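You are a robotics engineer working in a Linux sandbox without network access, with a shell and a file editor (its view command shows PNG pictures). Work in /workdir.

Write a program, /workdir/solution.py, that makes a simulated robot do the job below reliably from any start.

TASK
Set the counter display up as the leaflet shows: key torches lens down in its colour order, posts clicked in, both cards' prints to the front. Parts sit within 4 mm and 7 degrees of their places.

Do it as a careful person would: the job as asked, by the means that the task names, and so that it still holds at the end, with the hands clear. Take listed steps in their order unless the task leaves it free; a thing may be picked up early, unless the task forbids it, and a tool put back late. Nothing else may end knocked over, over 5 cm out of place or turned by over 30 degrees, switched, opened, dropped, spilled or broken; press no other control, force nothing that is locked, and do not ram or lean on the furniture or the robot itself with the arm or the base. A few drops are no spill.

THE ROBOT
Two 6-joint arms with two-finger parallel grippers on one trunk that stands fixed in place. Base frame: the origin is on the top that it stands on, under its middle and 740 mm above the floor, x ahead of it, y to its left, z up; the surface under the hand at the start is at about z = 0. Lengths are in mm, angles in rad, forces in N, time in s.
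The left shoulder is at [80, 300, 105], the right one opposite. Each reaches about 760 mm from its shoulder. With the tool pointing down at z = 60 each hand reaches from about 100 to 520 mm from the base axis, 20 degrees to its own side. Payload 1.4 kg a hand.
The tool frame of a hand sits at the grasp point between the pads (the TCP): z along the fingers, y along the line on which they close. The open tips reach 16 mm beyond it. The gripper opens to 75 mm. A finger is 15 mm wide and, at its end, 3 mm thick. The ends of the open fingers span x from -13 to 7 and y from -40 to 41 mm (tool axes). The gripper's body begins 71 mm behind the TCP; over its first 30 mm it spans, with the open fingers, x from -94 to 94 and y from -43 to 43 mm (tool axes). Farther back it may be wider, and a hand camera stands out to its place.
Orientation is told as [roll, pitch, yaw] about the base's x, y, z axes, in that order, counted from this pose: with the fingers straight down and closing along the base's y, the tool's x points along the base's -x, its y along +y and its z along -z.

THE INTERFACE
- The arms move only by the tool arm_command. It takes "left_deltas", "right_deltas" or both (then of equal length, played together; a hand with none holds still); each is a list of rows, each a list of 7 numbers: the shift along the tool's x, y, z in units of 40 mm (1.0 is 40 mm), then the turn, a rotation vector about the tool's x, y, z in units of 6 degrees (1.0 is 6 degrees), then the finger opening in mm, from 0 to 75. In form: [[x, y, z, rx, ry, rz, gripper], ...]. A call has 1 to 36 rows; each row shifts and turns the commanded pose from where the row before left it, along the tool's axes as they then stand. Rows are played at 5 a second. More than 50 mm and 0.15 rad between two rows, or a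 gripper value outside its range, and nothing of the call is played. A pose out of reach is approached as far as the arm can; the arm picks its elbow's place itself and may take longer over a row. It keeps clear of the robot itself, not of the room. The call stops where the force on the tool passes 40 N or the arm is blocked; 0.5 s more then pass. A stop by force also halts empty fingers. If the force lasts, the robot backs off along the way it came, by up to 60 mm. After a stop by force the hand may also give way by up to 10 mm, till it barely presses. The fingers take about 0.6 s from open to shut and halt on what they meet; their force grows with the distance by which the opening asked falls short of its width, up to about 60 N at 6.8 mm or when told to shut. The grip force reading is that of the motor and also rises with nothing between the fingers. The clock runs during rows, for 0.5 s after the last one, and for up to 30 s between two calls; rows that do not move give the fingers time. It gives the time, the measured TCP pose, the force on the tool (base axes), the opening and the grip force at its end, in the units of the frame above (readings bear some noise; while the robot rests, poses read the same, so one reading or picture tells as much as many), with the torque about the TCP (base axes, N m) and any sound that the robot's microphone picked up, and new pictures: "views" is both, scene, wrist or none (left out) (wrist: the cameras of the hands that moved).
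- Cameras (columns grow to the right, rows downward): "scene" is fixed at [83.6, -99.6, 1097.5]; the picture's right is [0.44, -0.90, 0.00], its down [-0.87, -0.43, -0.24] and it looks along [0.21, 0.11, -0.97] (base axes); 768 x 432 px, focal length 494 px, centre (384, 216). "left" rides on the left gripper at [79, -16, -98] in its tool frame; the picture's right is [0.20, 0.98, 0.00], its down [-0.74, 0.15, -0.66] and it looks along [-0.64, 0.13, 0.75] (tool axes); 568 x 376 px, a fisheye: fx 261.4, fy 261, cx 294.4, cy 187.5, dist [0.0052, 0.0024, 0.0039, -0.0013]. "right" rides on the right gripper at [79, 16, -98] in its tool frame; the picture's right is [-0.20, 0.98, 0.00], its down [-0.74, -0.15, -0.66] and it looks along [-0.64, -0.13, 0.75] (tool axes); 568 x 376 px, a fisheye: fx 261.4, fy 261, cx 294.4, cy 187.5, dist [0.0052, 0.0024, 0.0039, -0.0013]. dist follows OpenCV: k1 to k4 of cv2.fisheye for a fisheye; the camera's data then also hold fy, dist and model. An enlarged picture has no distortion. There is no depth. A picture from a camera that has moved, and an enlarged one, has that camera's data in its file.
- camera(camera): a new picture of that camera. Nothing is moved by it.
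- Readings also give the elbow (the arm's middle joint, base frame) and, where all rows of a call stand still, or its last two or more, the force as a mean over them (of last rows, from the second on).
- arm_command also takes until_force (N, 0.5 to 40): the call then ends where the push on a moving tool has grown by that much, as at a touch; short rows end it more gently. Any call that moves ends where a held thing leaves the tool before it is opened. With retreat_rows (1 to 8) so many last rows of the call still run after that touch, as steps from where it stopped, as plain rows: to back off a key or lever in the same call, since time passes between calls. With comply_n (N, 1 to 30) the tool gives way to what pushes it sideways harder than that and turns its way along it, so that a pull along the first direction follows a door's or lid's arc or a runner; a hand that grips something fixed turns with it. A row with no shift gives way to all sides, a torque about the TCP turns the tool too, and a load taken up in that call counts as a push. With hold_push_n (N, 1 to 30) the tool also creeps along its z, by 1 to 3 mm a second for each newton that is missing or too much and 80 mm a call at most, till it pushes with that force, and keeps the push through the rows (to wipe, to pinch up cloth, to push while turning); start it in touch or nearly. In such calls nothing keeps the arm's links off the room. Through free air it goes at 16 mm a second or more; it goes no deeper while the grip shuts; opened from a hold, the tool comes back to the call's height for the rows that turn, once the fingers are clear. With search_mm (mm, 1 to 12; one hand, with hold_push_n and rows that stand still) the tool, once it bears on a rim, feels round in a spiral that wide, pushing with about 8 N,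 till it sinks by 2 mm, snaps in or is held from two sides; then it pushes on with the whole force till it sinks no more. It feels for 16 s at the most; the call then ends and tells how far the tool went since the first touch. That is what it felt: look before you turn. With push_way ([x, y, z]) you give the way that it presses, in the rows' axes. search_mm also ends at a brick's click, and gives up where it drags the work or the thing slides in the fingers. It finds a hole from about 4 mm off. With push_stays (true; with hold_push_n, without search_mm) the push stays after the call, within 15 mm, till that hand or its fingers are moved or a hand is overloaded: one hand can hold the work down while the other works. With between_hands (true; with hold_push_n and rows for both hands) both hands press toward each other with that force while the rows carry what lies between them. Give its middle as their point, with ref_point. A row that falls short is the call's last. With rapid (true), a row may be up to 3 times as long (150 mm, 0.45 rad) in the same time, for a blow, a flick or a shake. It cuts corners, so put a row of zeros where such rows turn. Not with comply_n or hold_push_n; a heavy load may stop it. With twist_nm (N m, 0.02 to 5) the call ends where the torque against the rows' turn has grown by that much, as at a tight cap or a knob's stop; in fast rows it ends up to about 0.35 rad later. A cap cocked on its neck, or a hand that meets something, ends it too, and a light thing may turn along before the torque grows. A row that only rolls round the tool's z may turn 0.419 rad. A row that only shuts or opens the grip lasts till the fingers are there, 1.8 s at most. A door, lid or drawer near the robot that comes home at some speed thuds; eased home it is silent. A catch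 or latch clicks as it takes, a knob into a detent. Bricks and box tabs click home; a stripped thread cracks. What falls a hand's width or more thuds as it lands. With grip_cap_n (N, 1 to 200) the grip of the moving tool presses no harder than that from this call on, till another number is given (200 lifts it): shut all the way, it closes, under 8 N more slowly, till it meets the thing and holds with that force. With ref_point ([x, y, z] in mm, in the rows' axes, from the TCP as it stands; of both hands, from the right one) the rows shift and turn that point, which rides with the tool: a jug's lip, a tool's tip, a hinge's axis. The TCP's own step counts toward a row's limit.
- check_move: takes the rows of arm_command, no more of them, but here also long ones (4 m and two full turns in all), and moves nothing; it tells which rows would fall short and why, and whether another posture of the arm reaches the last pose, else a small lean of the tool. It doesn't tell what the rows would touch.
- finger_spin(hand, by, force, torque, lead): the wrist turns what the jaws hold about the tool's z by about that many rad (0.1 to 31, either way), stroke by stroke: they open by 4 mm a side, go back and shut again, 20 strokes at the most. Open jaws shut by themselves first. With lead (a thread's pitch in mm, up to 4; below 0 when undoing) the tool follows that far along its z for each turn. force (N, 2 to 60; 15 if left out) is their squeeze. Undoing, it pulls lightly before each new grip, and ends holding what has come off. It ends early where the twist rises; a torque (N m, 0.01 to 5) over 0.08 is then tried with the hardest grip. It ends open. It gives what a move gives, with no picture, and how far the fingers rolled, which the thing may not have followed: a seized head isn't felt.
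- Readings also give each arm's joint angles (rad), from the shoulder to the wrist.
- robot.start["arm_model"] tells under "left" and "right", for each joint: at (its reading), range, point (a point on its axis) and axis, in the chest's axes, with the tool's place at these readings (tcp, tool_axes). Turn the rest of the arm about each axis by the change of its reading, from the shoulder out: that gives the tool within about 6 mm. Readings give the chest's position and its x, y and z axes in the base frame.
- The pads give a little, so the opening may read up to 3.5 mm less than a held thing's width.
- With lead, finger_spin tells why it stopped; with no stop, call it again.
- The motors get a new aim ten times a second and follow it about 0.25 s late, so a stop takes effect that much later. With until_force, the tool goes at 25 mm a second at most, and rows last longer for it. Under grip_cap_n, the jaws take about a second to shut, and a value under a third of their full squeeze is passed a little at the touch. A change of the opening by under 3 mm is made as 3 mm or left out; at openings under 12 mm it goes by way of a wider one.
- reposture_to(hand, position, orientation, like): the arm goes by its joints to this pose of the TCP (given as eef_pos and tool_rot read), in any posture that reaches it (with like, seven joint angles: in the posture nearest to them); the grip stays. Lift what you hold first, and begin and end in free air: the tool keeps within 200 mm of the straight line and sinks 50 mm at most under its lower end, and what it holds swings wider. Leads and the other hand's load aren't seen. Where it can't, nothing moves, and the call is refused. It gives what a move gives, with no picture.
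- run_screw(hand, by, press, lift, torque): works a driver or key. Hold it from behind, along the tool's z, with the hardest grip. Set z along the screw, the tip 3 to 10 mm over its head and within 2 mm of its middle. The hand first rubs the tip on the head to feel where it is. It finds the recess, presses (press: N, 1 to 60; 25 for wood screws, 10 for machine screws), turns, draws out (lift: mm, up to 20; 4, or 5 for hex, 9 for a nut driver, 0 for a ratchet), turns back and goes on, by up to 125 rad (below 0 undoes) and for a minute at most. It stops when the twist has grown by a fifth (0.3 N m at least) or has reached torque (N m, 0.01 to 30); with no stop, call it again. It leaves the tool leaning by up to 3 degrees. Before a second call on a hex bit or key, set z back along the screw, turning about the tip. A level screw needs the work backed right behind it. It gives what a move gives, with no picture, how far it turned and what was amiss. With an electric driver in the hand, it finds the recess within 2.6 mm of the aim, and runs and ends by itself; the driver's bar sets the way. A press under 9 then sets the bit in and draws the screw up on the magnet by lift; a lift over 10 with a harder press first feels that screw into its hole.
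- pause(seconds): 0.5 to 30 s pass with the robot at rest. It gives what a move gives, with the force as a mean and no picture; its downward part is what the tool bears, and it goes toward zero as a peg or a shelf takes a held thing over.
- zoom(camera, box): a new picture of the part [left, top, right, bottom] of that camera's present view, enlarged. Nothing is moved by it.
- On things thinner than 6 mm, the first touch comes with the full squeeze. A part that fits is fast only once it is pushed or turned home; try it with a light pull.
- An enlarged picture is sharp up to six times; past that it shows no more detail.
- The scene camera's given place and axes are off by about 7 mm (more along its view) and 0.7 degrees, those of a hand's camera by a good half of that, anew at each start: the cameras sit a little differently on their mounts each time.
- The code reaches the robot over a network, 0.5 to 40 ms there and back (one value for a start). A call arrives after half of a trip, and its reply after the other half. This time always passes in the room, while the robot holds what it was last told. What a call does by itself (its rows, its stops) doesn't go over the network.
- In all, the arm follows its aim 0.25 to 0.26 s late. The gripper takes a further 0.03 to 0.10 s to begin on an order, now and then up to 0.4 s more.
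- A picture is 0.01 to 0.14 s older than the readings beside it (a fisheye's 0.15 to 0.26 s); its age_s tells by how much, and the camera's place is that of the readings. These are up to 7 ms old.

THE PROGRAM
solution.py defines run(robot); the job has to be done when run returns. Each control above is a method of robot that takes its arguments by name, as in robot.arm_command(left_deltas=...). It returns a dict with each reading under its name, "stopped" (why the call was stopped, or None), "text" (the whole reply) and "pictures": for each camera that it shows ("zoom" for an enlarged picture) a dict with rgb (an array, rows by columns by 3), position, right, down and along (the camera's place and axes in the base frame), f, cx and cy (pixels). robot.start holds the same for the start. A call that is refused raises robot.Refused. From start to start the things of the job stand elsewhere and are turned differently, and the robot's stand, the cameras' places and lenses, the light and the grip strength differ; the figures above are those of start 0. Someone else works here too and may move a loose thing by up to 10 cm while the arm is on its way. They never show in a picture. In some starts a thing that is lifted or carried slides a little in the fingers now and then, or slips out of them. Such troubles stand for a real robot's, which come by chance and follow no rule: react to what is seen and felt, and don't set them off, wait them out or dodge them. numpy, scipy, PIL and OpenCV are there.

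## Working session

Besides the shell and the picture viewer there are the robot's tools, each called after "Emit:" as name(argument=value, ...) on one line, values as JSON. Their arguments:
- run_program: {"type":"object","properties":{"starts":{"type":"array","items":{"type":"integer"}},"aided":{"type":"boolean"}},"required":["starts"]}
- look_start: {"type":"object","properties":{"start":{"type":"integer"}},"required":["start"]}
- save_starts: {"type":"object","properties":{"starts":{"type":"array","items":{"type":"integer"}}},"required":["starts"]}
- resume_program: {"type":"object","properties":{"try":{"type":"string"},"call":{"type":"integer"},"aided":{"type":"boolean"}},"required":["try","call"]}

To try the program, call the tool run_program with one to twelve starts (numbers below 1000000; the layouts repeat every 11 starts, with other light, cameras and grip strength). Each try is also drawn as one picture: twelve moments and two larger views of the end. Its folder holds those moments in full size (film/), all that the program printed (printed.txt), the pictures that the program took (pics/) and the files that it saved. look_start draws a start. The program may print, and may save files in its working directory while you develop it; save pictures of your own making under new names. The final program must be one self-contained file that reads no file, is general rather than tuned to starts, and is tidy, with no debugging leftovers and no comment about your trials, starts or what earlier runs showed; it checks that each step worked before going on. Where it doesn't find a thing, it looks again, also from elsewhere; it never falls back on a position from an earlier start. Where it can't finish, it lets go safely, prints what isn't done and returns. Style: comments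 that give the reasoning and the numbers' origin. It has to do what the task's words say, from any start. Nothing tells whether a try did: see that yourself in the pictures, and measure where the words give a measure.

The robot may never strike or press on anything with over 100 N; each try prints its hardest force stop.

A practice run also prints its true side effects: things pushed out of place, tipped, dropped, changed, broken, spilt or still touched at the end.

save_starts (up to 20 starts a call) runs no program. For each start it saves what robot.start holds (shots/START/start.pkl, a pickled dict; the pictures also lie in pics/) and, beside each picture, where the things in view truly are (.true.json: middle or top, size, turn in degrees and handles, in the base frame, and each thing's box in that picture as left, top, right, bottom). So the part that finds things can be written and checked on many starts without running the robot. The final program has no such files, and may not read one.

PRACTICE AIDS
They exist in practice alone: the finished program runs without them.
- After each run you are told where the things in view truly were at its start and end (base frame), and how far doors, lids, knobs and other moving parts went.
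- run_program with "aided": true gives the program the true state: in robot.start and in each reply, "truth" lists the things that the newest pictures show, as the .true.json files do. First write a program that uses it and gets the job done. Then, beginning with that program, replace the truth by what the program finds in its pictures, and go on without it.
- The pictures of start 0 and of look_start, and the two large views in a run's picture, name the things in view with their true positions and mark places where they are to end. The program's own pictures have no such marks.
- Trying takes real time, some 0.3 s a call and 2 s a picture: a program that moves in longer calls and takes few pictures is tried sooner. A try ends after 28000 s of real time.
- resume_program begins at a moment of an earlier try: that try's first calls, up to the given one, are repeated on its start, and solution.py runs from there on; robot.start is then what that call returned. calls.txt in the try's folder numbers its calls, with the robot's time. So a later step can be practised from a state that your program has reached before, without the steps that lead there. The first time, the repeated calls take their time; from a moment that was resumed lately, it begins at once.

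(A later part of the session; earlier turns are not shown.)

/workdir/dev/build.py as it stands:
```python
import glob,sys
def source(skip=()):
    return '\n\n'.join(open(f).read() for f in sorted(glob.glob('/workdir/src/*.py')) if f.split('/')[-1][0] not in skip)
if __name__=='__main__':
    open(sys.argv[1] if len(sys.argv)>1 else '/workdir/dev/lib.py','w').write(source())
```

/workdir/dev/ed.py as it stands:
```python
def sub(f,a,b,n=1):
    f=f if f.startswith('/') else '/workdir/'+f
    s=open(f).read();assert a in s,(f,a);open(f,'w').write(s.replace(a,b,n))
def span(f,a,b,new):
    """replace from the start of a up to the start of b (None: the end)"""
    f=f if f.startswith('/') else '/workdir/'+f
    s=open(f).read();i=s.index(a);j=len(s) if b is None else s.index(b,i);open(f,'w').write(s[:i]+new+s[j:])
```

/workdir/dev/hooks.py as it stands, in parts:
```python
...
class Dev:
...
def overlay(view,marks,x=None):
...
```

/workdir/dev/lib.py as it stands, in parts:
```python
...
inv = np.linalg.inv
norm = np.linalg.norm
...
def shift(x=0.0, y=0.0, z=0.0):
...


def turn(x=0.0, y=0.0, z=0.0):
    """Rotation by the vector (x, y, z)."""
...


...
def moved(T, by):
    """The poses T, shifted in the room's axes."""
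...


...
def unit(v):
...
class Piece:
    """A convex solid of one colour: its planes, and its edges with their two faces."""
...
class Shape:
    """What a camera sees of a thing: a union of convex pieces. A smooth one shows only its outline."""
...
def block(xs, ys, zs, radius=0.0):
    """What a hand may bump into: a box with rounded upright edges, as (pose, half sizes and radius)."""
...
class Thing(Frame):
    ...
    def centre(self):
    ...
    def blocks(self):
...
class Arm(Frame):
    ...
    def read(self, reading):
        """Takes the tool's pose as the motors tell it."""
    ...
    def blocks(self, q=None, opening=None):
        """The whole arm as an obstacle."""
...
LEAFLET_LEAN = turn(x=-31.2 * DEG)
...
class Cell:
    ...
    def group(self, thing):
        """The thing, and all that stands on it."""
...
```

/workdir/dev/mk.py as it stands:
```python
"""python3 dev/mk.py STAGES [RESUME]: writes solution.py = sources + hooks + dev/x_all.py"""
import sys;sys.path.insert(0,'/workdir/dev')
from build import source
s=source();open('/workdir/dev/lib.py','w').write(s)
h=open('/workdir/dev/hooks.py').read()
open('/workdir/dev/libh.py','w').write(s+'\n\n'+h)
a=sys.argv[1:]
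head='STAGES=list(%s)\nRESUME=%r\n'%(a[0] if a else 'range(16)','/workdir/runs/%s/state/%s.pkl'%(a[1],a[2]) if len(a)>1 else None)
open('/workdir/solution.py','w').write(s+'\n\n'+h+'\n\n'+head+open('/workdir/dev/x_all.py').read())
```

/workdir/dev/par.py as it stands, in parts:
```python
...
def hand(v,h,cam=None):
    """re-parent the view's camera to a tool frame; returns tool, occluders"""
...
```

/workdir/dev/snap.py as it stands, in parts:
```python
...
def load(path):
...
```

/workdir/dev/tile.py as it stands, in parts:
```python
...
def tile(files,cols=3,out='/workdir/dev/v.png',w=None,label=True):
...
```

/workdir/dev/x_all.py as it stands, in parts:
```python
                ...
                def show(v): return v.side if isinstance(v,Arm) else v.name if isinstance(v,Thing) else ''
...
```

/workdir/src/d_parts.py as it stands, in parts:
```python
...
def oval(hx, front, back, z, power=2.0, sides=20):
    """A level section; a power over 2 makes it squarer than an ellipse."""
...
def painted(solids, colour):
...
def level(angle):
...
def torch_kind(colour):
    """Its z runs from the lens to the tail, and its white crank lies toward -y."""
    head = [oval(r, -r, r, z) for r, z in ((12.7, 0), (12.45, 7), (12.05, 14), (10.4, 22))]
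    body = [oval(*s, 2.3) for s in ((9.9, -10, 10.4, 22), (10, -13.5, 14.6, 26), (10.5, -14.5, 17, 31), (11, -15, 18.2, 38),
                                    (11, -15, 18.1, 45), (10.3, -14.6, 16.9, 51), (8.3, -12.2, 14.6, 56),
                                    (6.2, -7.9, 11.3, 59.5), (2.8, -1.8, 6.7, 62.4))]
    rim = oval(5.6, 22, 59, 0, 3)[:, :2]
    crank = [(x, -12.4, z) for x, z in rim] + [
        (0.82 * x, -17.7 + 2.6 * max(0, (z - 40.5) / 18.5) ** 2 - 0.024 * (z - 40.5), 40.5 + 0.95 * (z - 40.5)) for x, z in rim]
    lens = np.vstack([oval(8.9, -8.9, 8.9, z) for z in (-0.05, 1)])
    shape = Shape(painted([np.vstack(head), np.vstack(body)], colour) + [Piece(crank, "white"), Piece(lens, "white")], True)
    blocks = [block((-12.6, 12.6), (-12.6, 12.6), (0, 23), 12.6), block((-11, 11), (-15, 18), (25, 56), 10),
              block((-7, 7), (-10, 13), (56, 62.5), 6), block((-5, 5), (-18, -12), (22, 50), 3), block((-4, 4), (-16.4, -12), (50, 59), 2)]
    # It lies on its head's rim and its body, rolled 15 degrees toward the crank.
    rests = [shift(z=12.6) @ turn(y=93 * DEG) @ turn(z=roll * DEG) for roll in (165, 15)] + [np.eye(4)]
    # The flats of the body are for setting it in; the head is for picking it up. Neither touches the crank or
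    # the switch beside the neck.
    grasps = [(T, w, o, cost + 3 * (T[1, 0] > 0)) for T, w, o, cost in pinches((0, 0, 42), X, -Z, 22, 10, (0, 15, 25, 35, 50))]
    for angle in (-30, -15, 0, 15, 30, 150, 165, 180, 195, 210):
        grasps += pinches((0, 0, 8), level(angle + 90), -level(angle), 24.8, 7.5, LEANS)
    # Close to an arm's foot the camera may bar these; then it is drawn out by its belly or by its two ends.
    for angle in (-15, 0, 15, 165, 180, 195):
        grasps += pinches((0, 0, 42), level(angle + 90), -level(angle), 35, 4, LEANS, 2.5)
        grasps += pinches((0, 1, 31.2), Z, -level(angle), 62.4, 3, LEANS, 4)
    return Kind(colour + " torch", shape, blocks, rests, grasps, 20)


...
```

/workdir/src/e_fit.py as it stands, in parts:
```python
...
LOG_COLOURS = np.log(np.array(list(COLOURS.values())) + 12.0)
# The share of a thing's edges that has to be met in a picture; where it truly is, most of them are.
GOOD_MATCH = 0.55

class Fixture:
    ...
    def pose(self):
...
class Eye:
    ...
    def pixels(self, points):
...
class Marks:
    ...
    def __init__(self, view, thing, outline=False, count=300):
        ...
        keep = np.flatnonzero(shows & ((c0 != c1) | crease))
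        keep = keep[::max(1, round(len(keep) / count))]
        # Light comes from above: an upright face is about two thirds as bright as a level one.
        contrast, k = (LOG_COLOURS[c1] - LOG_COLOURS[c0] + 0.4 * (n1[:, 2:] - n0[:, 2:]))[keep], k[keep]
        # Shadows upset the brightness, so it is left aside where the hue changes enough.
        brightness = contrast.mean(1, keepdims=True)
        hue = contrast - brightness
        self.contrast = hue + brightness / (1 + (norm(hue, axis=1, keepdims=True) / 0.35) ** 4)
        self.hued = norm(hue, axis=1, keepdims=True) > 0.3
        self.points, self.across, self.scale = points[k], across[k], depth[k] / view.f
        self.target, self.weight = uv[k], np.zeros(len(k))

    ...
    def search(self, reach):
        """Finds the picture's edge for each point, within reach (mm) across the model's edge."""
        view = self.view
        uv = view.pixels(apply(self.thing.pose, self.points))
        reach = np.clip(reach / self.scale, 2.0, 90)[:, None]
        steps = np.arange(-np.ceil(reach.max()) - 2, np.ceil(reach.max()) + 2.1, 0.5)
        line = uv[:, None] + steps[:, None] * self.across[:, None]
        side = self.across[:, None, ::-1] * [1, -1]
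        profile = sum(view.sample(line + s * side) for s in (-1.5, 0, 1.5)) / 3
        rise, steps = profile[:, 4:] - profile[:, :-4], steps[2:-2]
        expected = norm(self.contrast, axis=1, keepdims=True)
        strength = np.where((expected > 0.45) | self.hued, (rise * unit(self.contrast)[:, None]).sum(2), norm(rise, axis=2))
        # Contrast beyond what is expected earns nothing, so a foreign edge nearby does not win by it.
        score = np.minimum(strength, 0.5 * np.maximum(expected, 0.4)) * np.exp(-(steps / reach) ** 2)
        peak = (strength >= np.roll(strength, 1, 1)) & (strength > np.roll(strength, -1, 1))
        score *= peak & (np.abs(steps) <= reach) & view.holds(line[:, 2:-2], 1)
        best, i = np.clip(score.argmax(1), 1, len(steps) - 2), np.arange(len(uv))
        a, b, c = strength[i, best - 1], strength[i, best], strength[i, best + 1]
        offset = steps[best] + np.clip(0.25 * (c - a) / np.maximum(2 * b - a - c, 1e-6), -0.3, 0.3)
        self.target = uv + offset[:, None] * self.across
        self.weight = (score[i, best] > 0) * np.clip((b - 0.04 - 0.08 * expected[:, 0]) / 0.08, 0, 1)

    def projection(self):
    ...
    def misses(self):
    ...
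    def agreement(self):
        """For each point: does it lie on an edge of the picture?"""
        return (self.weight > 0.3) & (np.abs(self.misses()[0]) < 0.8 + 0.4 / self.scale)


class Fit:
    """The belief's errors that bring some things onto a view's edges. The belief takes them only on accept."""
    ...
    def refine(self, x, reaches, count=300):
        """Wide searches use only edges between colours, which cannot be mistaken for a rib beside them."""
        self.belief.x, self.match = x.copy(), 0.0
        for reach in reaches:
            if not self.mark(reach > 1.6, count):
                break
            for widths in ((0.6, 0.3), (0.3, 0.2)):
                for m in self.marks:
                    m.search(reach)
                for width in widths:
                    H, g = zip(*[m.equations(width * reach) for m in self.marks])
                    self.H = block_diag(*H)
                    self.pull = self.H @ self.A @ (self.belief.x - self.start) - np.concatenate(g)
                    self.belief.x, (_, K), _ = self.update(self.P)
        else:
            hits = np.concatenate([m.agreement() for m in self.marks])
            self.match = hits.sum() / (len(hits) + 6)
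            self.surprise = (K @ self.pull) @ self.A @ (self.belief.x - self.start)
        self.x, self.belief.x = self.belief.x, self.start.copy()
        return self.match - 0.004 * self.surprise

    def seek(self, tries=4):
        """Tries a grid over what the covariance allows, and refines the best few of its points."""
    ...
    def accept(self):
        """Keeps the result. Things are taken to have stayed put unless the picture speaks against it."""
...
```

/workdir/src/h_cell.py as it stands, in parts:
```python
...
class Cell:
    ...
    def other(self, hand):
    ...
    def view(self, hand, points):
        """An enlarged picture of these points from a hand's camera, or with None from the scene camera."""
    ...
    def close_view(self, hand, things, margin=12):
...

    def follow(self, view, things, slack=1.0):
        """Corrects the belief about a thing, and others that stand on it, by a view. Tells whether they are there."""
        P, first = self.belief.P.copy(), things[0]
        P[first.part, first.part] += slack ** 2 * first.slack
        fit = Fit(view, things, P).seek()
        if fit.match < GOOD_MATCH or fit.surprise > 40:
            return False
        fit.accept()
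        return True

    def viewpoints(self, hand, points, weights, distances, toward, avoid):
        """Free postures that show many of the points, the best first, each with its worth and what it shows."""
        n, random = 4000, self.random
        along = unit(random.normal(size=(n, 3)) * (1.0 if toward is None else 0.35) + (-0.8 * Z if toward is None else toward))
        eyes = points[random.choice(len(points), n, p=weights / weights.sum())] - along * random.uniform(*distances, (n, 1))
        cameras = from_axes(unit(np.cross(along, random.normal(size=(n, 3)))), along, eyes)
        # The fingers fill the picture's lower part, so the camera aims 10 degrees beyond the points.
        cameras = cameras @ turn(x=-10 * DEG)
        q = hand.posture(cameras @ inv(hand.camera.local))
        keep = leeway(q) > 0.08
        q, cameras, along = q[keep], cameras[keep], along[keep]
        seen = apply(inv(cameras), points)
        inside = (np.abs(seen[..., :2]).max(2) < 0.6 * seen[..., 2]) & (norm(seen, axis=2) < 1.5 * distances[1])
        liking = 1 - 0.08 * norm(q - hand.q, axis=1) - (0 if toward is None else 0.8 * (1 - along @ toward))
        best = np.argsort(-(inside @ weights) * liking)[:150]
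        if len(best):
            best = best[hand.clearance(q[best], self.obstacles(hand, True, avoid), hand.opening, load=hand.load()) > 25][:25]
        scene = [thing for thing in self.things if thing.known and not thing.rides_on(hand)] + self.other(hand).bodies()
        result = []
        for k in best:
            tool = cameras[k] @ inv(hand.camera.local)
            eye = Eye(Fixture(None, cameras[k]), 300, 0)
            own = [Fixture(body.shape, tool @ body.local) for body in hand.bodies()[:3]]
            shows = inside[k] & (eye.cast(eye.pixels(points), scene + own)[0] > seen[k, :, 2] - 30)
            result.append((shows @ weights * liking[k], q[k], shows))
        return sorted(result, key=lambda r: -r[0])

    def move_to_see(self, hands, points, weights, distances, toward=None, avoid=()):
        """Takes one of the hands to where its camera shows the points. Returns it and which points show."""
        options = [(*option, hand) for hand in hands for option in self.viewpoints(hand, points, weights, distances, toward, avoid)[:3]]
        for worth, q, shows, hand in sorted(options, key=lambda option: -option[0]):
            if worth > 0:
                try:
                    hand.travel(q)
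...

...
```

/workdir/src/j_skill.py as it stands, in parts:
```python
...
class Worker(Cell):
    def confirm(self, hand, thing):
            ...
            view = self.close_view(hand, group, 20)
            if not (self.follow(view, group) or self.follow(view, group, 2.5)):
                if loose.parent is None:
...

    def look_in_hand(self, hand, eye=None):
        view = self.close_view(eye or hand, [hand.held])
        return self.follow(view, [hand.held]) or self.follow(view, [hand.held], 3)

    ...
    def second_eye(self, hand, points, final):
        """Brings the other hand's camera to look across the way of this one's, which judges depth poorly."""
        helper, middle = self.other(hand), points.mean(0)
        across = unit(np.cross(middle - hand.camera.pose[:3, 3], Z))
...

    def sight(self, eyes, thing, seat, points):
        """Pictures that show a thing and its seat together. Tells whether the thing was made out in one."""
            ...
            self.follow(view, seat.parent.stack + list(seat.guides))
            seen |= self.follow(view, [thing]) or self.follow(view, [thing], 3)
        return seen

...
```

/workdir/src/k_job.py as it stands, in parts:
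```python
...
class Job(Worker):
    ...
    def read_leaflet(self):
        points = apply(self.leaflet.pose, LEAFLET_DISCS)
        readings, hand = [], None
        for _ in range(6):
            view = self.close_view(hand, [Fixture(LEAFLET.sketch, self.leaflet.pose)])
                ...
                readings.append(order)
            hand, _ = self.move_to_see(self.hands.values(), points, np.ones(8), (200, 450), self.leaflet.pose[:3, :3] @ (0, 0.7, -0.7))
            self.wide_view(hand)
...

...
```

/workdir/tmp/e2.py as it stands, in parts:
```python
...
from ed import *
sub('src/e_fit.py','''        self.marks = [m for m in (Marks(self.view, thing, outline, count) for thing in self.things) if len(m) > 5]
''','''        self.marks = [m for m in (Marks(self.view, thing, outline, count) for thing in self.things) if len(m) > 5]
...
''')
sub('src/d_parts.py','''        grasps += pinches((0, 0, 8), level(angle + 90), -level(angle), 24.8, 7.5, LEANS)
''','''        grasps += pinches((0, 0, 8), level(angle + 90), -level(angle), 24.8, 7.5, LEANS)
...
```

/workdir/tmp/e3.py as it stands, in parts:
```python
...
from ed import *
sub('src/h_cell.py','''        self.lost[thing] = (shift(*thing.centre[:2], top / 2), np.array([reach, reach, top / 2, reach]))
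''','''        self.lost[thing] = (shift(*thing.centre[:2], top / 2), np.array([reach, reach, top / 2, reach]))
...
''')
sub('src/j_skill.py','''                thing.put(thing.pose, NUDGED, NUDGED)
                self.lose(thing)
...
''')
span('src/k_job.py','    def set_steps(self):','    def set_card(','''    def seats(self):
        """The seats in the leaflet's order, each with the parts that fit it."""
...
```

View /workdir/dev/v.png

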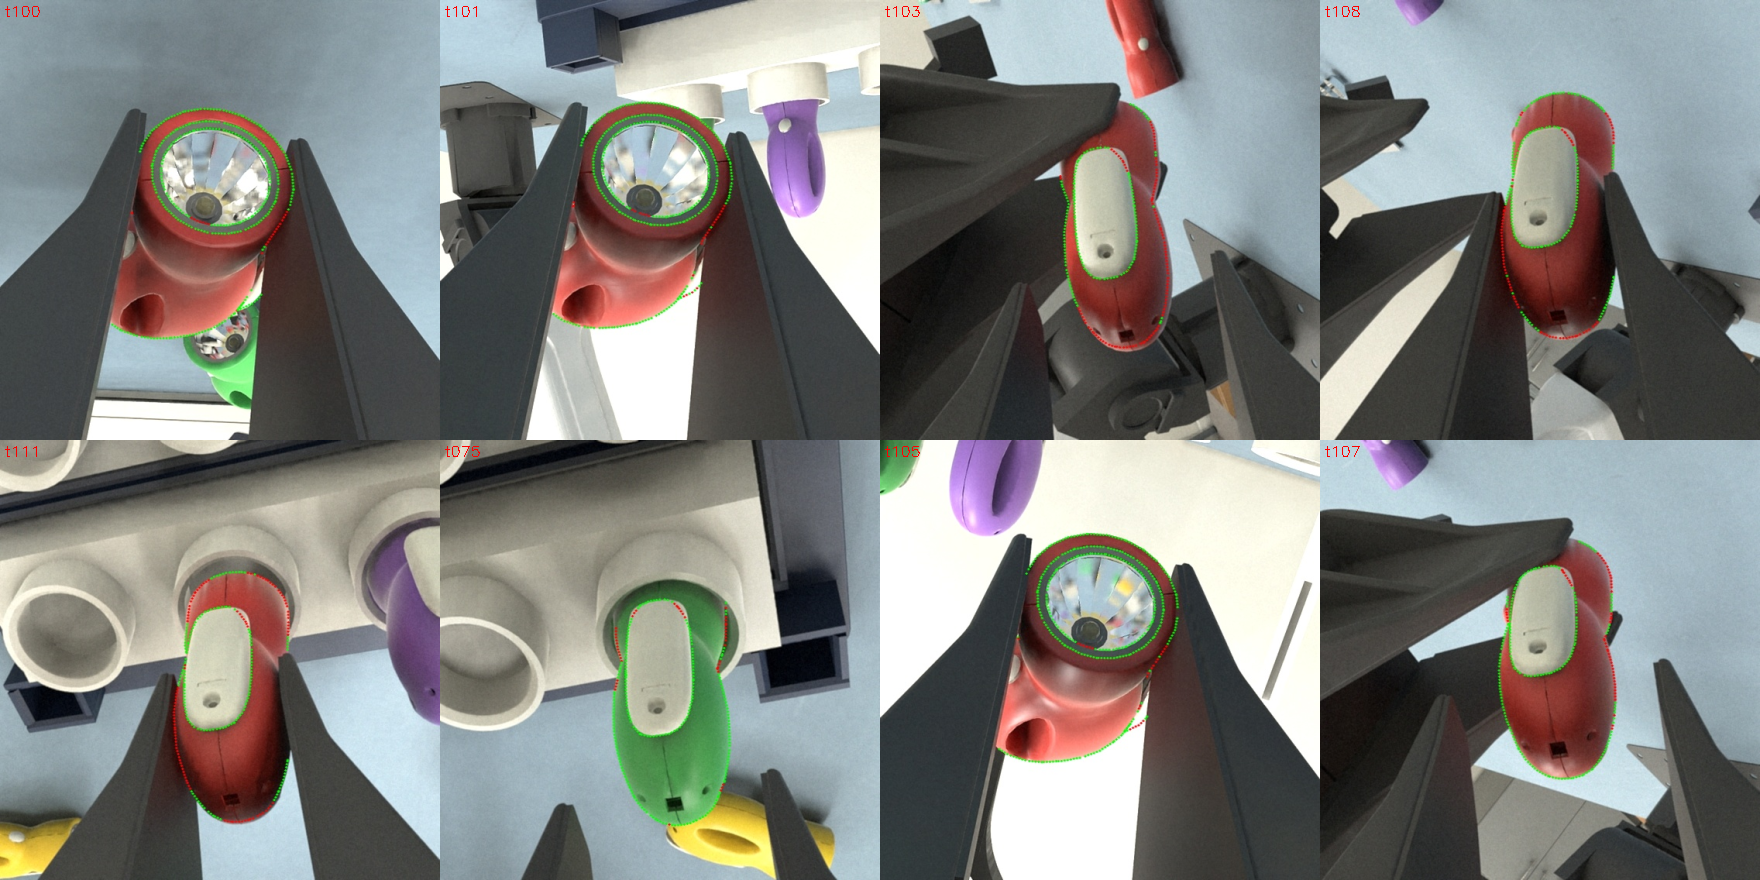

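```bash
cd /workdir && cat > tmp/e4.py <<'E'
import sys;sys.path.insert(0,'/workdir/dev')
from ed import *
span('src/d_parts.py','    head = [oval(r','    blocks = [block((-12.6','''    head = [oval(r, -r, r, z) for r, z in ((12.9, 0), (12.65, 7), (12.3, 14), (10.35, 22))]
    body = [oval(*s, 2.2) for s in ((9.6, -10, 10.5, 22), (9.7, -13.8, 14.6, 26), (10.6, -15.2, 17, 31), (11.6, -15.6, 17.9, 38),
                                    (11.4, -15.8, 17.7, 45), (10.45, -15.1, 16.5, 51), (8.85, -12, 14.1, 56),
                                    (6.7, -8.1, 10.7, 59.5), (3.3, -1.8, 5.8, 62.4))]
    rim = oval(6.6, -19.2, 18.3, 0, 3.4)[:, :2]
    crank = [(k * x - 0.4 - 0.02 * z, y, 40.5 + m * z) for x, z in rim
             for k, y, m in ((1, -13.4, 1), (0.86, -17.2 + 1.6 * max(0, z / 18.5) ** 2 - 0.02 * z, 0.9))]
    lens = [Piece(np.vstack([oval(r, -r, r, z) for z in (front, 1)]), name) for r, front, name in ((10.4, -0.04, "grey"), (8.95, -0.08, "white"))]
    shape = Shape(painted([np.vstack(head), np.vstack(body)], colour) + [Piece(crank, "white")] + lens, True)
''')
sub('src/d_parts.py','block((-12.6, 12.6), (-12.6, 12.6), (0, 23), 12.6), block((-11, 11), (-15, 18), (25, 56), 10)','block((-12.8, 12.8), (-12.8, 12.8), (0, 23), 12.8), block((-11.5, 11.5), (-15, 18), (25, 56), 10.5)')
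sub('src/d_parts.py','shift(z=12.6) @ turn(y=93','shift(z=12.8) @ turn(y=93')
sub('src/d_parts.py','X, -Z, 22, 10,','X, -Z, 23, 10,')
sub('src/d_parts.py','-level(angle), 24.8, 7.5','-level(angle), 25.3, 7.5')
E
python3 tmp/e4.py; python3 dev/mk.py
cat > tmp/fe.py <<'E'
"""true / false tracking matches over saved views"""
import sys;sys.path.insert(0,'/workdir/dev')
from snap import *
Dev.quiet=True
out={};r=np.random.default_rng(0)
for spec in sys.argv[1:]:
    run,a,b,st=spec.split(':');log=open('/workdir/runs/%s/log.txt'%run).read()
    for n in range(int(a),int(b),int(st)):
        names=set(re.findall(r'\[%d c\d+ \d+s\]   fit \w+ ([a-z ]+?)(\+*) match'%n,log))
        if not names: continue
        c,v=load('/workdir/runs/%s/snap/%03d.pkl'%(run,n))
        for nm,plus in sorted(names):
            cand=[t for t in c.things if t.name==nm and t.known]
            if not cand: continue
            t=min(cand,key=lambda t:norm(v.pixels(t.centre)-v.size/2)+norm(t.centre-v.camera.pose[:3,3]))
            g=[m for m in c.group(t) if not m.shape.smooth or m is t] if plus else [t]
            P=c.belief.P.copy();P[t.part,t.part]+=t.slack
            f=Fit(v,g,P).seek();home=t.home
            d=level(r.uniform(0,360))*r.uniform(22,40)
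            T=moved(t.pose,d);t.home=T if t.parent is None else inv(t.parent.pose)@T
            f2=Fit(v,g,P).seek();x0=c.belief.x;c.belief.x=f2.x;off=t.centre.copy();t.home=home;c.belief.x=f.x;off=norm(off-t.centre);c.belief.x=x0
            out.setdefault(nm.split()[-1]+'+'*bool(plus)+('@'+('hand' if isinstance(t.parent,Arm) else 'seat') if t.parent else ''),[]).append((n,f.match,f2.match if off>4 else 0))
for k,v in sorted(out.items()):
    v=np.array(v);o=np.argsort(v[:,1])
    print('%-12s n%3d true med %.2f low'%(k,len(v),np.median(v[:,1])),' '.join('%d:%.2f'%tuple(x[:2]) for x in v[o[:4]]),'| false',' '.join('%d:%.2f'%(x[0],x[2]) for x in v[np.argsort(-v[:,2])[:3]]))
E
cd tmp; time OMP_NUM_THREADS=1 python3 fe.py 015_start0:24:88:1 016_start0:88:115:1
```

```text
base         n 17 true med 0.81 low 59:0.68 63:0.71 61:0.71 52:0.72 | false 45:0.58 48:0.48 59:0.43
base+        n 13 true med 0.68 low 85:0.43 86:0.45 114:0.62 111:0.64 | false 83:0.44 56:0.31 114:0.30
leaflet      n  2 true med 0.70 low 38:0.69 36:0.70 | false 38:0.28 36:0.14
step         n  4 true med 0.71 low 43:0.65 53:0.71 54:0.72 42:0.74 | false 53:0.18 42:0.08 54:0.06
step@hand    n 12 true med 0.70 low 55:0.60 59:0.60 61:0.62 57:0.64 | false 49:0.29 60:0.27 50:0.27
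step@seat    n  4 true med 0.78 low 63:0.66 62:0.73 51:0.84 52:0.84 | false 51:0.23 62:0.14 63:0.13
torch        n 22 true med 0.88 low 77:0.74 25:0.76 76:0.77 26:0.81 | false 27:0.90 33:0.88 24:0.85
torch@hand   n 29 true med 0.80 low 114:0.59 111:0.60 103:0.62 104:0.63 | false 82:0.25 67:0.15 81:0.15
torch@seat   n  2 true med 0.80 low 75:0.77 87:0.83 | false 75:0.08 87:0.04
real	1m6.734s
user	1m6.477s
sys	0m0.291s
```

```bash
cd /workdir && cat > tmp/e5.py <<'E'
import sys;sys.path.insert(0,'/workdir/dev')
from ed import *
sub('src/e_fit.py','''        self.hued = norm(hue, axis=1, keepdims=True) > 0.3
''','''        self.hued, self.crease = norm(hue, axis=1, keepdims=True) > 0.3, (c0 == c1)[keep, None]
''')
sub('src/e_fit.py','''        strength = np.where((expected > 0.45) | self.hued, (rise * unit(self.contrast)[:, None]).sum(2), norm(rise, axis=2))
''','''        strength = np.where((expected > 0.45) | self.hued, (rise * unit(self.contrast)[:, None]).sum(2), norm(rise, axis=2))
        # In the hand's shadow a crease is faint, and either face may be the brighter one.
        strength = np.maximum(strength, 0.5 * self.crease * norm(rise, axis=2))
''')
sub('src/e_fit.py','''        self.weight = (score[i, best] > 0) * np.clip((b - 0.04 - 0.08 * expected[:, 0]) / 0.08, 0, 1)
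''','''        grain = np.minimum(3 / np.exp(profile[i, best + 2].mean(1)), 0.04)
        self.weight = (score[i, best] > 0) * np.clip((b - grain - 0.08 * (expected * ~self.crease)[:, 0]) / (2 * grain), 0, 1)
''')
sub('src/e_fit.py','''(np.abs(self.misses()[0]) < 0.8 + 0.4 / self.scale)''','''(np.abs(self.misses()[0]) < 0.8 + (0.7 if self.thing.shape.smooth else 0.4) / self.scale)''')
E
python3 tmp/e5.py; python3 dev/mk.py;cd tmp; time OMP_NUM_THREADS=1 python3 fe.py 015_start0:24:88:1 016_start0:88:115:1
```

```text
base         n 17 true med 0.88 low 52:0.78 45:0.79 63:0.83 59:0.83 | false 45:0.72 59:0.61 48:0.61
base+        n 13 true med 0.84 low 85:0.64 86:0.66 109:0.80 83:0.81 | false 83:0.57 114:0.47 56:0.44
leaflet      n  2 true med 0.70 low 38:0.70 36:0.70 | false 38:0.31 36:0.17
step         n  4 true med 0.86 low 43:0.79 54:0.86 42:0.86 53:0.87 | false 53:0.36 42:0.26 43:0.25
step@hand    n 12 true med 0.88 low 55:0.83 46:0.83 44:0.83 61:0.86 | false 46:0.45 60:0.40 48:0.39
step@seat    n  4 true med 0.89 low 52:0.87 63:0.89 62:0.89 51:0.95 | false 51:0.47 63:0.38 62:0.33
torch        n 22 true med 0.92 low 25:0.82 94:0.83 95:0.86 34:0.86 | false 27:0.93 33:0.91 24:0.91
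torch@hand   n 29 true med 0.85 low 114:0.62 111:0.63 103:0.66 104:0.68 | false 67:0.29 82:0.27 68:0.20
torch@seat   n  2 true med 0.86 low 75:0.85 87:0.88 | false 87:0.10 75:0.05
real	1m2.025s
user	1m1.614s
sys	0m0.448s
```

```bash
cd /workdir && cat > tmp/e6.py <<'E'
import sys;sys.path.insert(0,'/workdir/dev')
from ed import *
sub('src/e_fit.py','''            self.match = hits.sum() / (len(hits) + 6)
''','''            across = np.vstack([m.across for m in self.marks])
            # A long part that has slid along itself still meets its long edges, so the worst direction counts.
            missed = np.linalg.eigvals(inv(across.T @ across + 5 * np.eye(2)) @ across[~hits].T @ across[~hits]).real.max()
            self.match = min(hits.sum() / (len(hits) + 6), 1.1 - missed)
''')
E
python3 tmp/e6.py; python3 dev/mk.py;cd tmp; time OMP_NUM_THREADS=1 python3 fe.py 015_start0:24:88:1 016_start0:88:115:1
```

```text
base         n 17 true med 0.88 low 45:0.76 52:0.78 63:0.83 59:0.83 | false 59:0.61 45:0.55 31:0.54
base+        n 13 true med 0.84 low 85:0.64 86:0.66 109:0.80 83:0.81 | false 83:0.57 114:0.47 111:0.41
leaflet      n  2 true med 0.70 low 36:0.69 38:0.70 | false 38:0.31 36:0.17
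step         n  4 true med 0.86 low 43:0.79 54:0.86 42:0.86 53:0.87 | false 53:0.36 42:0.26 43:0.25
step@hand    n 12 true med 0.88 low 55:0.83 46:0.83 44:0.83 61:0.86 | false 46:0.45 60:0.40 48:0.39
step@seat    n  4 true med 0.89 low 52:0.87 63:0.89 62:0.89 51:0.95 | false 51:0.47 63:0.38 62:0.33
torch        n 22 true med 0.92 low 25:0.82 94:0.83 95:0.86 34:0.86 | false 27:0.93 33:0.91 24:0.91
torch@hand   n 29 true med 0.85 low 114:0.62 111:0.63 103:0.66 104:0.68 | false 67:0.29 68:0.20 82:0.19
torch@seat   n  2 true med 0.86 low 75:0.85 87:0.88 | false 87:0.10 75:0.05
real	1m3.396s
user	1m3.077s
sys	0m0.364s
```

```bash
cd /workdir && cat > tmp/e7.py <<'E'
import sys;sys.path.insert(0,'/workdir/dev')
from ed import *
span('src/h_cell.py','    def follow(','    def viewpoints','''    def follow(self, view, things):
        """Corrects the belief about a thing, and others that stand on it, by a view. Tells whether they are there."""
        first, fits = things[0], []
        for slack in (1, 3):
            P = self.belief.P.copy()
            P[first.part, first.part] += slack ** 2 * first.slack
            fits.append(Fit(view, things, P).seek())
            if fits[-1].worth > 0.72:
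                break
        fit = max(fits, key=lambda fit: fit.worth)
        if fit.match < GOOD_MATCH - 0.12 * first.shape.smooth or fit.surprise > 40:
            return False
        fit.accept()
        return True

''')
sub('src/e_fit.py','''        return self.match - 0.004 * self.surprise
''','''        return self.worth

    @property
    def worth(self):
        return self.match - 0.004 * self.surprise
''')
sub('src/e_fit.py','''# The share of a thing's edges that has to be met in a picture; where it truly is, most of them are.
GOOD_MATCH = 0.55''','''# The share of a thing's edges that has to be met in a picture. Where it truly is, 0.8 or more are as a rule;
# where it is not, under 0.5, and under 0.3 of a smooth thing's.
GOOD_MATCH = 0.6''')
sub('src/j_skill.py','if not (self.follow(view, group) or self.follow(view, group, 2.5)):','if not self.follow(view, group):')
sub('src/j_skill.py','''        view = self.close_view(eye or hand, [hand.held])
        return self.follow(view, [hand.held]) or self.follow(view, [hand.held], 3)''','''        return self.follow(self.close_view(hand, [hand.held]), [hand.held])''')
sub('src/j_skill.py','def look_in_hand(self, hand, eye=None)','def look_in_hand(self, hand)')
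sub('src/j_skill.py','seen |= self.follow(view, [thing]) or self.follow(view, [thing], 3)','seen |= self.follow(view, [thing])')
span('src/j_skill.py','        helper, middle = self.other(hand)','    def sight(','''        ray = unit(points.mean(0) - hand.camera.pose[:3, 3])
        try:
            return [self.move_to_see([self.other(hand)], points, np.ones(len(points)), (170, 340),
                                     lambda along: norm(np.cross(along, ray), axis=1) - 0.3, hand.blocks(final))[0]]
        except NoWay:
            return []

''')
sub('src/h_cell.py','def viewpoints(self, hand, points, weights, distances, toward, avoid):','def viewpoints(self, hand, points, weights, distances, favour, avoid):')
sub('src/h_cell.py','''along = unit(random.normal(size=(n, 3)) * (1.0 if toward is None else 0.35) + (-0.8 * Z if toward is None else toward))''','''along = unit(random.normal(size=(n, 3)) - 0.8 * Z)''')
sub('src/h_cell.py','''liking = 1 - 0.08 * norm(q - hand.q, axis=1) - (0 if toward is None else 0.8 * (1 - along @ toward))''','''liking = (1 - 0.08 * norm(q - hand.q, axis=1)) * (1 if favour is None else favour(along))''')
sub('src/h_cell.py','n, random = 4000, self.random','n, random = 8000, self.random')
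sub('src/h_cell.py','''    def move_to_see(self, hands, points, weights, distances, toward=None, avoid=()):
        """Takes one of the hands to where its camera shows the points. Returns it and which points show."""''','''    def move_to_see(self, hands, points, weights, distances, favour=None, avoid=()):
        """Takes one of the hands to where its camera shows the points; favour rates the ways of looking.
        Returns the hand and which points show."""''')
sub('src/h_cell.py','distances, toward, avoid)[:3]','distances, favour, avoid)[:3]')
sub('src/k_job.py','(200, 450), self.leaflet.pose[:3, :3] @ (0, 0.7, -0.7))','(200, 450), lambda along: along @ inward)')
sub('src/k_job.py','''        readings, hand = [], None
''','''        readings, hand, inward = [], None, (self.leaflet.pose @ LEAFLET_LEAN)[:3, 1]
''')
E
python3 tmp/e7.py; python3 dev/mk.py "range(12)" 015_start0 224; cat tmp/ev.py
```

```text
import sys;sys.path.insert(0,'/workdir/dev')
from snap import *
import glob,json
L.note=lambda *a:None
def trials(view,group,spot):
    thing, belief, out = group[0], group[0].belief, []
    poses = resting_poses(view, group, spot)
    for score, pose in poses:
        alike = [apart(pose @ twin, other)[1] < 28 * DEG for *_, other in out for twin in thing.kind.twins]
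        if score < max(0.25, poses[0][0] - 0.2) or any(alike) or len(out) == 3: continue
        thing.put(pose, spread(100, 0.02, 0.02, 30), NUDGED)
        near = np.zeros_like(belief.P);near[thing.part, thing.part] = thing.covariance(spread(3, 5, 1.5, 5))
        fit = Fit(view, group, belief.P.copy());worth = fit.refine(Fit(view, group, near).seek(2).x, (1.5, 0.8))
        belief.x = fit.x.copy();colours = colour_match(view, group);c=thing.centre;up=thing.pose[2,2];belief.x = fit.start.copy()
        out.append((worth+.3*colours+.5*score,worth,colours,score,c,up,pose))
    thing.found=False
    return max(out,key=lambda t:t[0],default=None)
def job(f):
    c0,v0=load(f);c=Job(c0.robot);Dev.cell=c;n=min(len(c0.belief.x),66);c.belief.x[:n]=c0.belief.x[:n];c.belief.P[:n,:n]=c0.belief.P[:n,:n]
    for k,h in c.hands.items(): h0=c0.hands[k];h.q,h.levers,h.camera.home=h0.q,h0.levers,h0.camera.home
    hand=c.hands.get(Dev.cam);v=View(Dev.picture,hand.camera if hand else c.scene_camera,c.bodies());return c,v
if __name__=='__main__':
  Dev.quiet=True
  for run in sys.argv[1:]:
    k=int(run.split('start')[1])%11;truth={}
    for j in glob.glob(f'/workdir/shots/{k}/pics/*.true.json'):
        d=json.load(open(j));d=d['things'] if isinstance(d,dict) else d
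        for t in d: truth[t['name'],tuple(np.round(t['centre']))]=t
    tints={}
    for f in sorted(glob.glob(run+'/snap/0*.pkl')):
        c,v=job(f)
        if v.f<(900 if Dev.cam=='scene' else 330):
            t=tint_of(v)
            if t is not None: tints[Dev.cam]=t
            continue
        v.tint=tints.get(Dev.cam,0.)
        pixels = pixel_grid((0, 0), v.size - 1, 4);colours = new_colours(v, pixels, ())
        for kind,t in {t.kind:t for t in c.things if t.parent is None}.items():
            sp=[s for s in blobs(v,kind,colours,pixels) if norm(v.pixels(s)-v.size/2)<110][:1]
            for s in sp:
                r=trials(v,c.group(t),s)
                if r is None: continue
                n='key torch' if 'torch' in t.name else {'rack':'price card'}.get(t.name,TRUE.get(t.name,t.name))
                d=min([norm((np.array(x['centre'])-r[4])[:2]) for x in truth.values() if x['name']==n],default=-1)
                print(f[-24:-4].replace('/snap',''),Dev.cam,t.name,'worth %.2f col %.2f score %.2f'%r[1:4],'up %.1f'%r[5],'d %.0f'%d,flush=True)
```

Emit:
resume_program(try="015_start0", call=224)

```text
start 0: the program ran to its end; ended at 756 s after 397 calls; force stops 0; side effects: none; picture: runs/017_start0/film.png
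truly, at the start (base frame, mm): display base middle [355.0, -84.0, 15.0], turned 93.0 degrees; low step middle [602.0, -240.0, 12.0], turned 94.0 degrees; key torch middle [373.0, 182.0, 11.0], turned 66.0 degrees; key torch middle [186.0, 28.0, 11.0], turned 61.0 degrees; key torch middle [480.0, 201.0, 11.0], turned 98.0 degrees; key torch middle [259.0, 244.0, 11.0], turned 87.0 degrees; tall step middle [206.0, -347.0, 24.0], turned -81.0 degrees; key torch middle [262.0, 103.0, 11.0], turned 89.0 degrees; key torch middle [394.0, 289.0, 11.0], turned 69.0 degrees; key torch middle [233.0, 332.0, 11.0], turned 88.0 degrees; key torch middle [408.0, 95.0, 11.0], turned 95.0 degrees; post cap middle [479.0, -34.0, 8.0], turned -23.0 degrees; post cap middle [181.0, 134.0, 8.0], turned -72.0 degrees; header card middle [466.0, -356.0, 36.0], turned -82.0 degrees; price card middle [415.0, -363.0, 23.0], turned -82.0 degrees; display post middle [401.0, -264.0, 84.0], turned -82.0 degrees
truly, at the end (base frame, mm): display base middle [300.0, -96.0, 15.0], turned 17.0 degrees; low step middle [309.0, -124.0, 22.0], turned -163.0 degrees; key torch middle [318.0, -69.0, 74.0], turned 16.0 degrees; key torch middle [287.0, -132.0, 50.0], turned 17.0 degrees; key torch middle [333.0, -117.0, 50.0], turned 17.0 degrees; key torch middle [272.0, -83.0, 74.0], turned 15.0 degrees; tall step middle [294.0, -76.0, 34.0], turned -163.0 degrees; key torch middle [226.0, -97.0, 74.0], turned 15.0 degrees; key torch middle [379.0, -103.0, 50.0], turned 16.0 degrees; key torch middle [363.0, -55.0, 74.0], turned 16.0 degrees; post cap middle [479.0, -34.0, 8.0], turned -23.0 degrees; post cap middle [181.0, 134.0, 8.0], turned -72.0 degrees; header card middle [466.0,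 -356.0, 36.0], turned -82.0 degrees; price card middle [415.0, -363.0, 23.0], turned -82.0 degrees; display post middle [187.0, -70.0, 89.0], turned 17.0 degrees; display post middle [378.0, -10.0, 89.0], turned 17.0 degrees
```

```bash
cd /workdir/runs/017_start0; grep -E "DONE|TROUBLE|lower (True|False)|>>" log.txt | cut -c1-150; grep -n "PLAN post" log.txt | head -1; cut -c1-170 log.txt | awk '/PLAN post/{p=1} p' | head -52
```

```text
[100 c266 70s] < lower True
[102 c271 76s] DONE red torch miss 0.6 1.1 vs truth [41.8 12.9  0.5]
[115 c316 152s] < lower True
[117 c321 158s] DONE yellow torch miss 0.7 1.3 vs truth [89.6 25.4  0.7]
[130 c363 235s] < lower False
[134 c379 256s] < lower True
[136 c384 262s] DONE red torch miss 1.3 0.6 vs truth [ 11.7 -48.5 -23.6]
[149 c424 323s] < lower True
[151 c429 330s] DONE yellow torch miss 0.6 0.7 vs truth [ 12.6 -49.1 -24.4]
[164 c474 400s] < lower True
[166 c479 407s] DONE green torch miss 0.7 0.7 vs truth [ 58.9 -35.2 -24.5]
[179 c526 485s] < lower True
[181 c531 492s] DONE purple torch miss 1.1 0.9 vs truth [105.2 -22.2 -24.2]
[189 c562 547s] < lower True
[191 c567 554s] DONE post miss 1.4 0.4 vs truth [-215.5  193.4    4.6] yaw 99.5 tilt 0
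[198 c599 607s] < lower False
[202 c616 634s] < lower True
[204 c621 642s] DONE post miss 1.5 0.1 vs truth [-24.1 252.6   4.8] yaw 99.1 tilt 0
412:[181 c531 492s] PLAN post right take cost 0.1 at (397 -267 6 | 0 0 -82) (0 -5 144 | 180 24 -90)
[181 c531 492s] PLAN post right take cost 0.1 at (397 -267 6 | 0 0 -82) (0 -5 144 | 180 24 -90)
[181 c531 492s] > take right post
[181 c531 492s] > grip right post
[182 c533 497s]   fit right rack++++ match 0.80 surprise 2 n 1525 moved 3.2/0.7
[182 c534 498s]     glide right (382 -269 173 | 180 24 -172) miss [ 0.2  0.6 -0.2] 0.2 F [3.1, -0.1, 2.3] open 34.3
[183 c535 499s]   fit right rack+ match 0.85 surprise 1 n 584 moved 0.8/0.3
[183 c535 499s]   fit right post match 0.93 surprise 1 n 321 moved 1.6/1.4
[183 c536 500s]     glide right (391 -267 149 | -179 25 -172) miss [ 0.2 -0.4  2.5] 0.1 F [0.5, -0.9, 1.9] open 34.3
[183 c537 501s]     glide right (391 -267 149 | -179 25 -172) miss [-0.4 -0.5 -0.7] 0.2 F [1.8, -0.6, 1.4] open 34.3
[183 c539 505s]     glide right (391 -268 183 | -180 25 -172) miss [-1.5 -0.6 -2.5] 0.6 F [-1.2, -0.1, -2.0] open 17.4
[184 c540 506s]   fit right post match 0.77 surprise 1 n 284 moved 7.5/3.5
[184 c540 506s] STATE 540
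[184 c540 506s] PLAN post right set in cost 0.0 at (390 -267 36 | -2 0 -82) 
[184 c540 506s] > set_in right
[184 c540 506s] > park left
[185 c543 519s]   fit right post match 0.84 surprise 1 n 272 moved 7.7/3.1
[185 c544 520s]     glide right (188 -77 185 | -180 24 -74) miss [-0.3  0.1  2. ] 0.1 F [0.7, 0.5, 1.1] open 17.4
[185 c544 520s] > second_eye right
[185 c545 524s] > lower right
[185 c546 525s]     glide right (188 -77 181 | -180 24 -74) miss [ 0.2  0.8 -0.2] 0.2 F [1.3, -0.2, 1.8] open 17.4
[185 c547 526s]     glide right (188 -77 181 | -180 24 -74) miss [-0.6  0.1 -0.2] 0.2 F [-0.1, -0.6, -1.8] open 17.4
[186 c548 527s]   fit left base match 0.90 surprise 0 n 214 moved 1.2/0.4
[186 c548 528s]   fit left post match 0.73 surprise 4 n 302 moved 7.2/3.1
[186 c548 528s]   fit left post match 0.79 surprise 1 n 346 moved 2.9/2.2
[187 c549 530s]   fit right base match 0.92 surprise 0 n 330 moved 2.7/0.6
[187 c549 530s]   fit right post match 0.77 surprise 0 n 295 moved 0.6/0.9
[187 c550 531s]     glide right (187 -75 178 | -180 24 -73) miss [ 1.3 -0.1  0.5] 0.3 F [0.9, -1.6, 0.6] open 17.4
[187 c551 532s]     glide right (187 -75 178 | -180 24 -73) miss [-0.5  0.3 -0.4] 0.3 F [2.9, 2.6, 2.7] open 17.4
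[187 c552 533s]     glide right (187 -75 178 | -180 24 -73) miss [ 0.9 -0.6 -0.7] 0.4 F [0.8, -0.1, -1.0] open 17.4
[187 c553 534s]     glide right (187 -75 178 | -180 24 -73) miss [ 0.5 -0.3 -0.5] 0.3 F [1.9, 2.3, 1.2] open 17.4
[188 c554 535s]   fit left base match 0.86 surprise 0 n 208 moved 0.1/0.2
[188 c554 535s]   fit left post match 0.81 surprise 1 n 304 moved 8.1/3.8
[189 c555 537s]   fit right base match 0.94 surprise 0 n 301 moved 0.5/0.1
[189 c555 537s]   fit right post match 0.72 surprise 1 n 287 moved 4.8/1.7
[189 c555 537s]   fit right post match 0.65 surprise 0 n 286 moved 5.0/1.3
[189 c556 539s]     glide right (188 -77 177 | -179 26 -73) miss [0.  0.6 0.1] 0.2 F [-0.5, 1.3, 0.6] open 17.4
[189 c557 540s]     glide right (188 -77 177 | -179 26 -73) miss [-0.7 -0.8 -0.6] 0.2 F [-0.9, -0.6, -1.7] open 17.4
[189 c558 541s]     glide right (188 -77 177 | -179 26 -73) miss [-0.2 -0.7 -0.9] 0.5 F [-2.2, -2.6, -3.4] open 17.4
[189 c559 542s]     glide right (188 -77 177 | -179 26 -73) miss [ 0.1  0.6 -0.8] 0.3 F [0.5, 0.4, 0.0] open 17.4
[189 c560 543s]     glide right (188 -77 177 | -179 26 -73) miss [-0.1  0.2 -0.5] 0.3 F [0.1, 0.4, -0.8] open 17.4
[189 c561 545s]     glide right (188 -77 169 | -179 26 -73) miss [ 0.1 -0.1  1.2] 0.3 F [0.5, 0.9, 0.8] open 17.4
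[189 c562 547s]     glide right (188 -77 153 | -179 26 -73) miss [-0.6 -0.8  1. ] 0.2 F [0.4, 0.4, 1.1] open 17.4
[189 c562 547s] < lower True
[189 c562 547s] > press_home right
[189 c562 547s] > let_go right
[189 c563 549s]     glide right (187 -78 154 | -179 26 -73) miss [-0.1 -0.5 -0.2] 0.1 F [0.3, 0.2, 0.7] open 17.4
[189 c565 552s]     glide right (193 -99 199 | -179 26 -73) miss [-0.1  1.7  0.7] 0.5 F [2.6, 1.0, 1.0] open 26.4
[190 c566 553s]   fit left base match 0.89 surprise 0 n 204 moved 0.4/0.2
[190 c566 553s]   fit left post match 0.83 surprise 1 n 318 moved 1.5/0.4
[191 c567 554s]   fit right base match 0.96 surprise 0 n 301 moved 0.6/0.2
[191 c567 554s]   fit right post match 0.97 surprise 1 n 269 moved 0.5/0.4
[191 c567 554s] STATE 567
```

View /workdir/runs/017_start0/film.png

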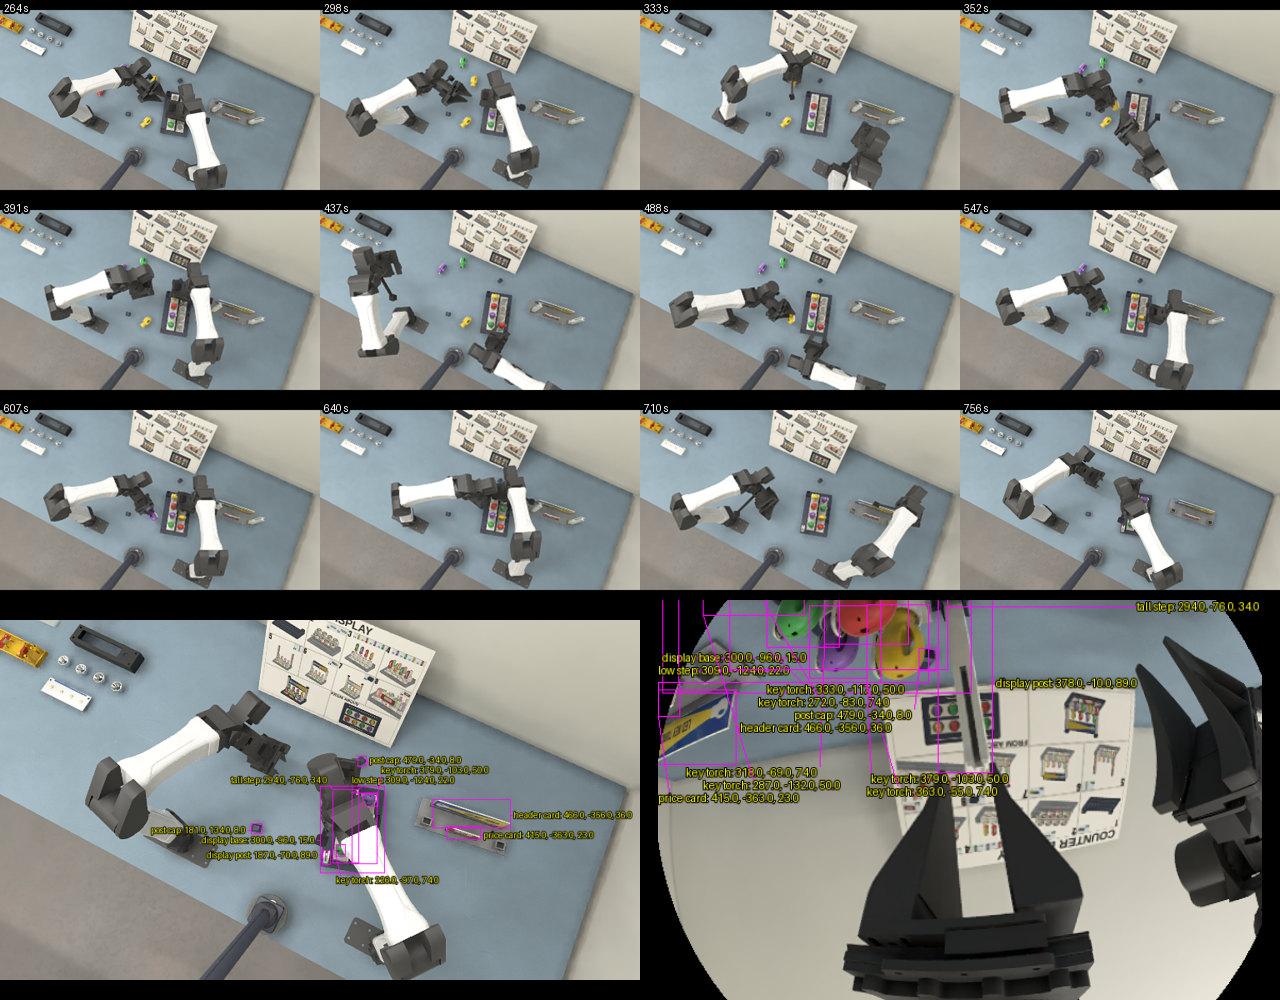

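```bash
cd /workdir/tmp && cat > show.py <<'E'
"""show.py RUN NAME n n n ...: refits the thing in each view and tiles the overlays"""
import sys;sys.path.insert(0,'/workdir/dev')
from snap import *
Dev.quiet=True;run,nm=sys.argv[1:3];fs=[]
for n in map(int,sys.argv[3:]):
    c,v=load('/workdir/runs/%s/snap/%03d.pkl'%(run,n))
    t=min([t for t in c.things if nm in t.name and t.known],key=lambda t:norm(v.pixels(t.centre)-v.size/2)+norm(t.centre-v.camera.pose[:3,3])-1000*isinstance(t.parent,Arm))
    P=c.belief.P.copy();P[t.part,t.part]+=t.slack;f=Fit(v,[t],P).seek();print(n,'%.2f %.1f'%(f.match,f.surprise))
    fs.append('look/s%03d.jpg'%n);cv2.imwrite(fs[-1],overlay(v,f.marks,f.x))
os.system('python3 /workdir/dev/tile.py %d %d '%((3,600) if len(fs)<7 else (4,460))+' '.join(fs))
E
OMP_NUM_THREADS=1 python3 show.py 017_start0 post 184 185 186 188 189 190
```

```text
184 0.77 1.1
185 0.84 0.7
186 0.76 1.9
188 0.77 0.8
189 0.72 0.6
190 0.87 0.6
```

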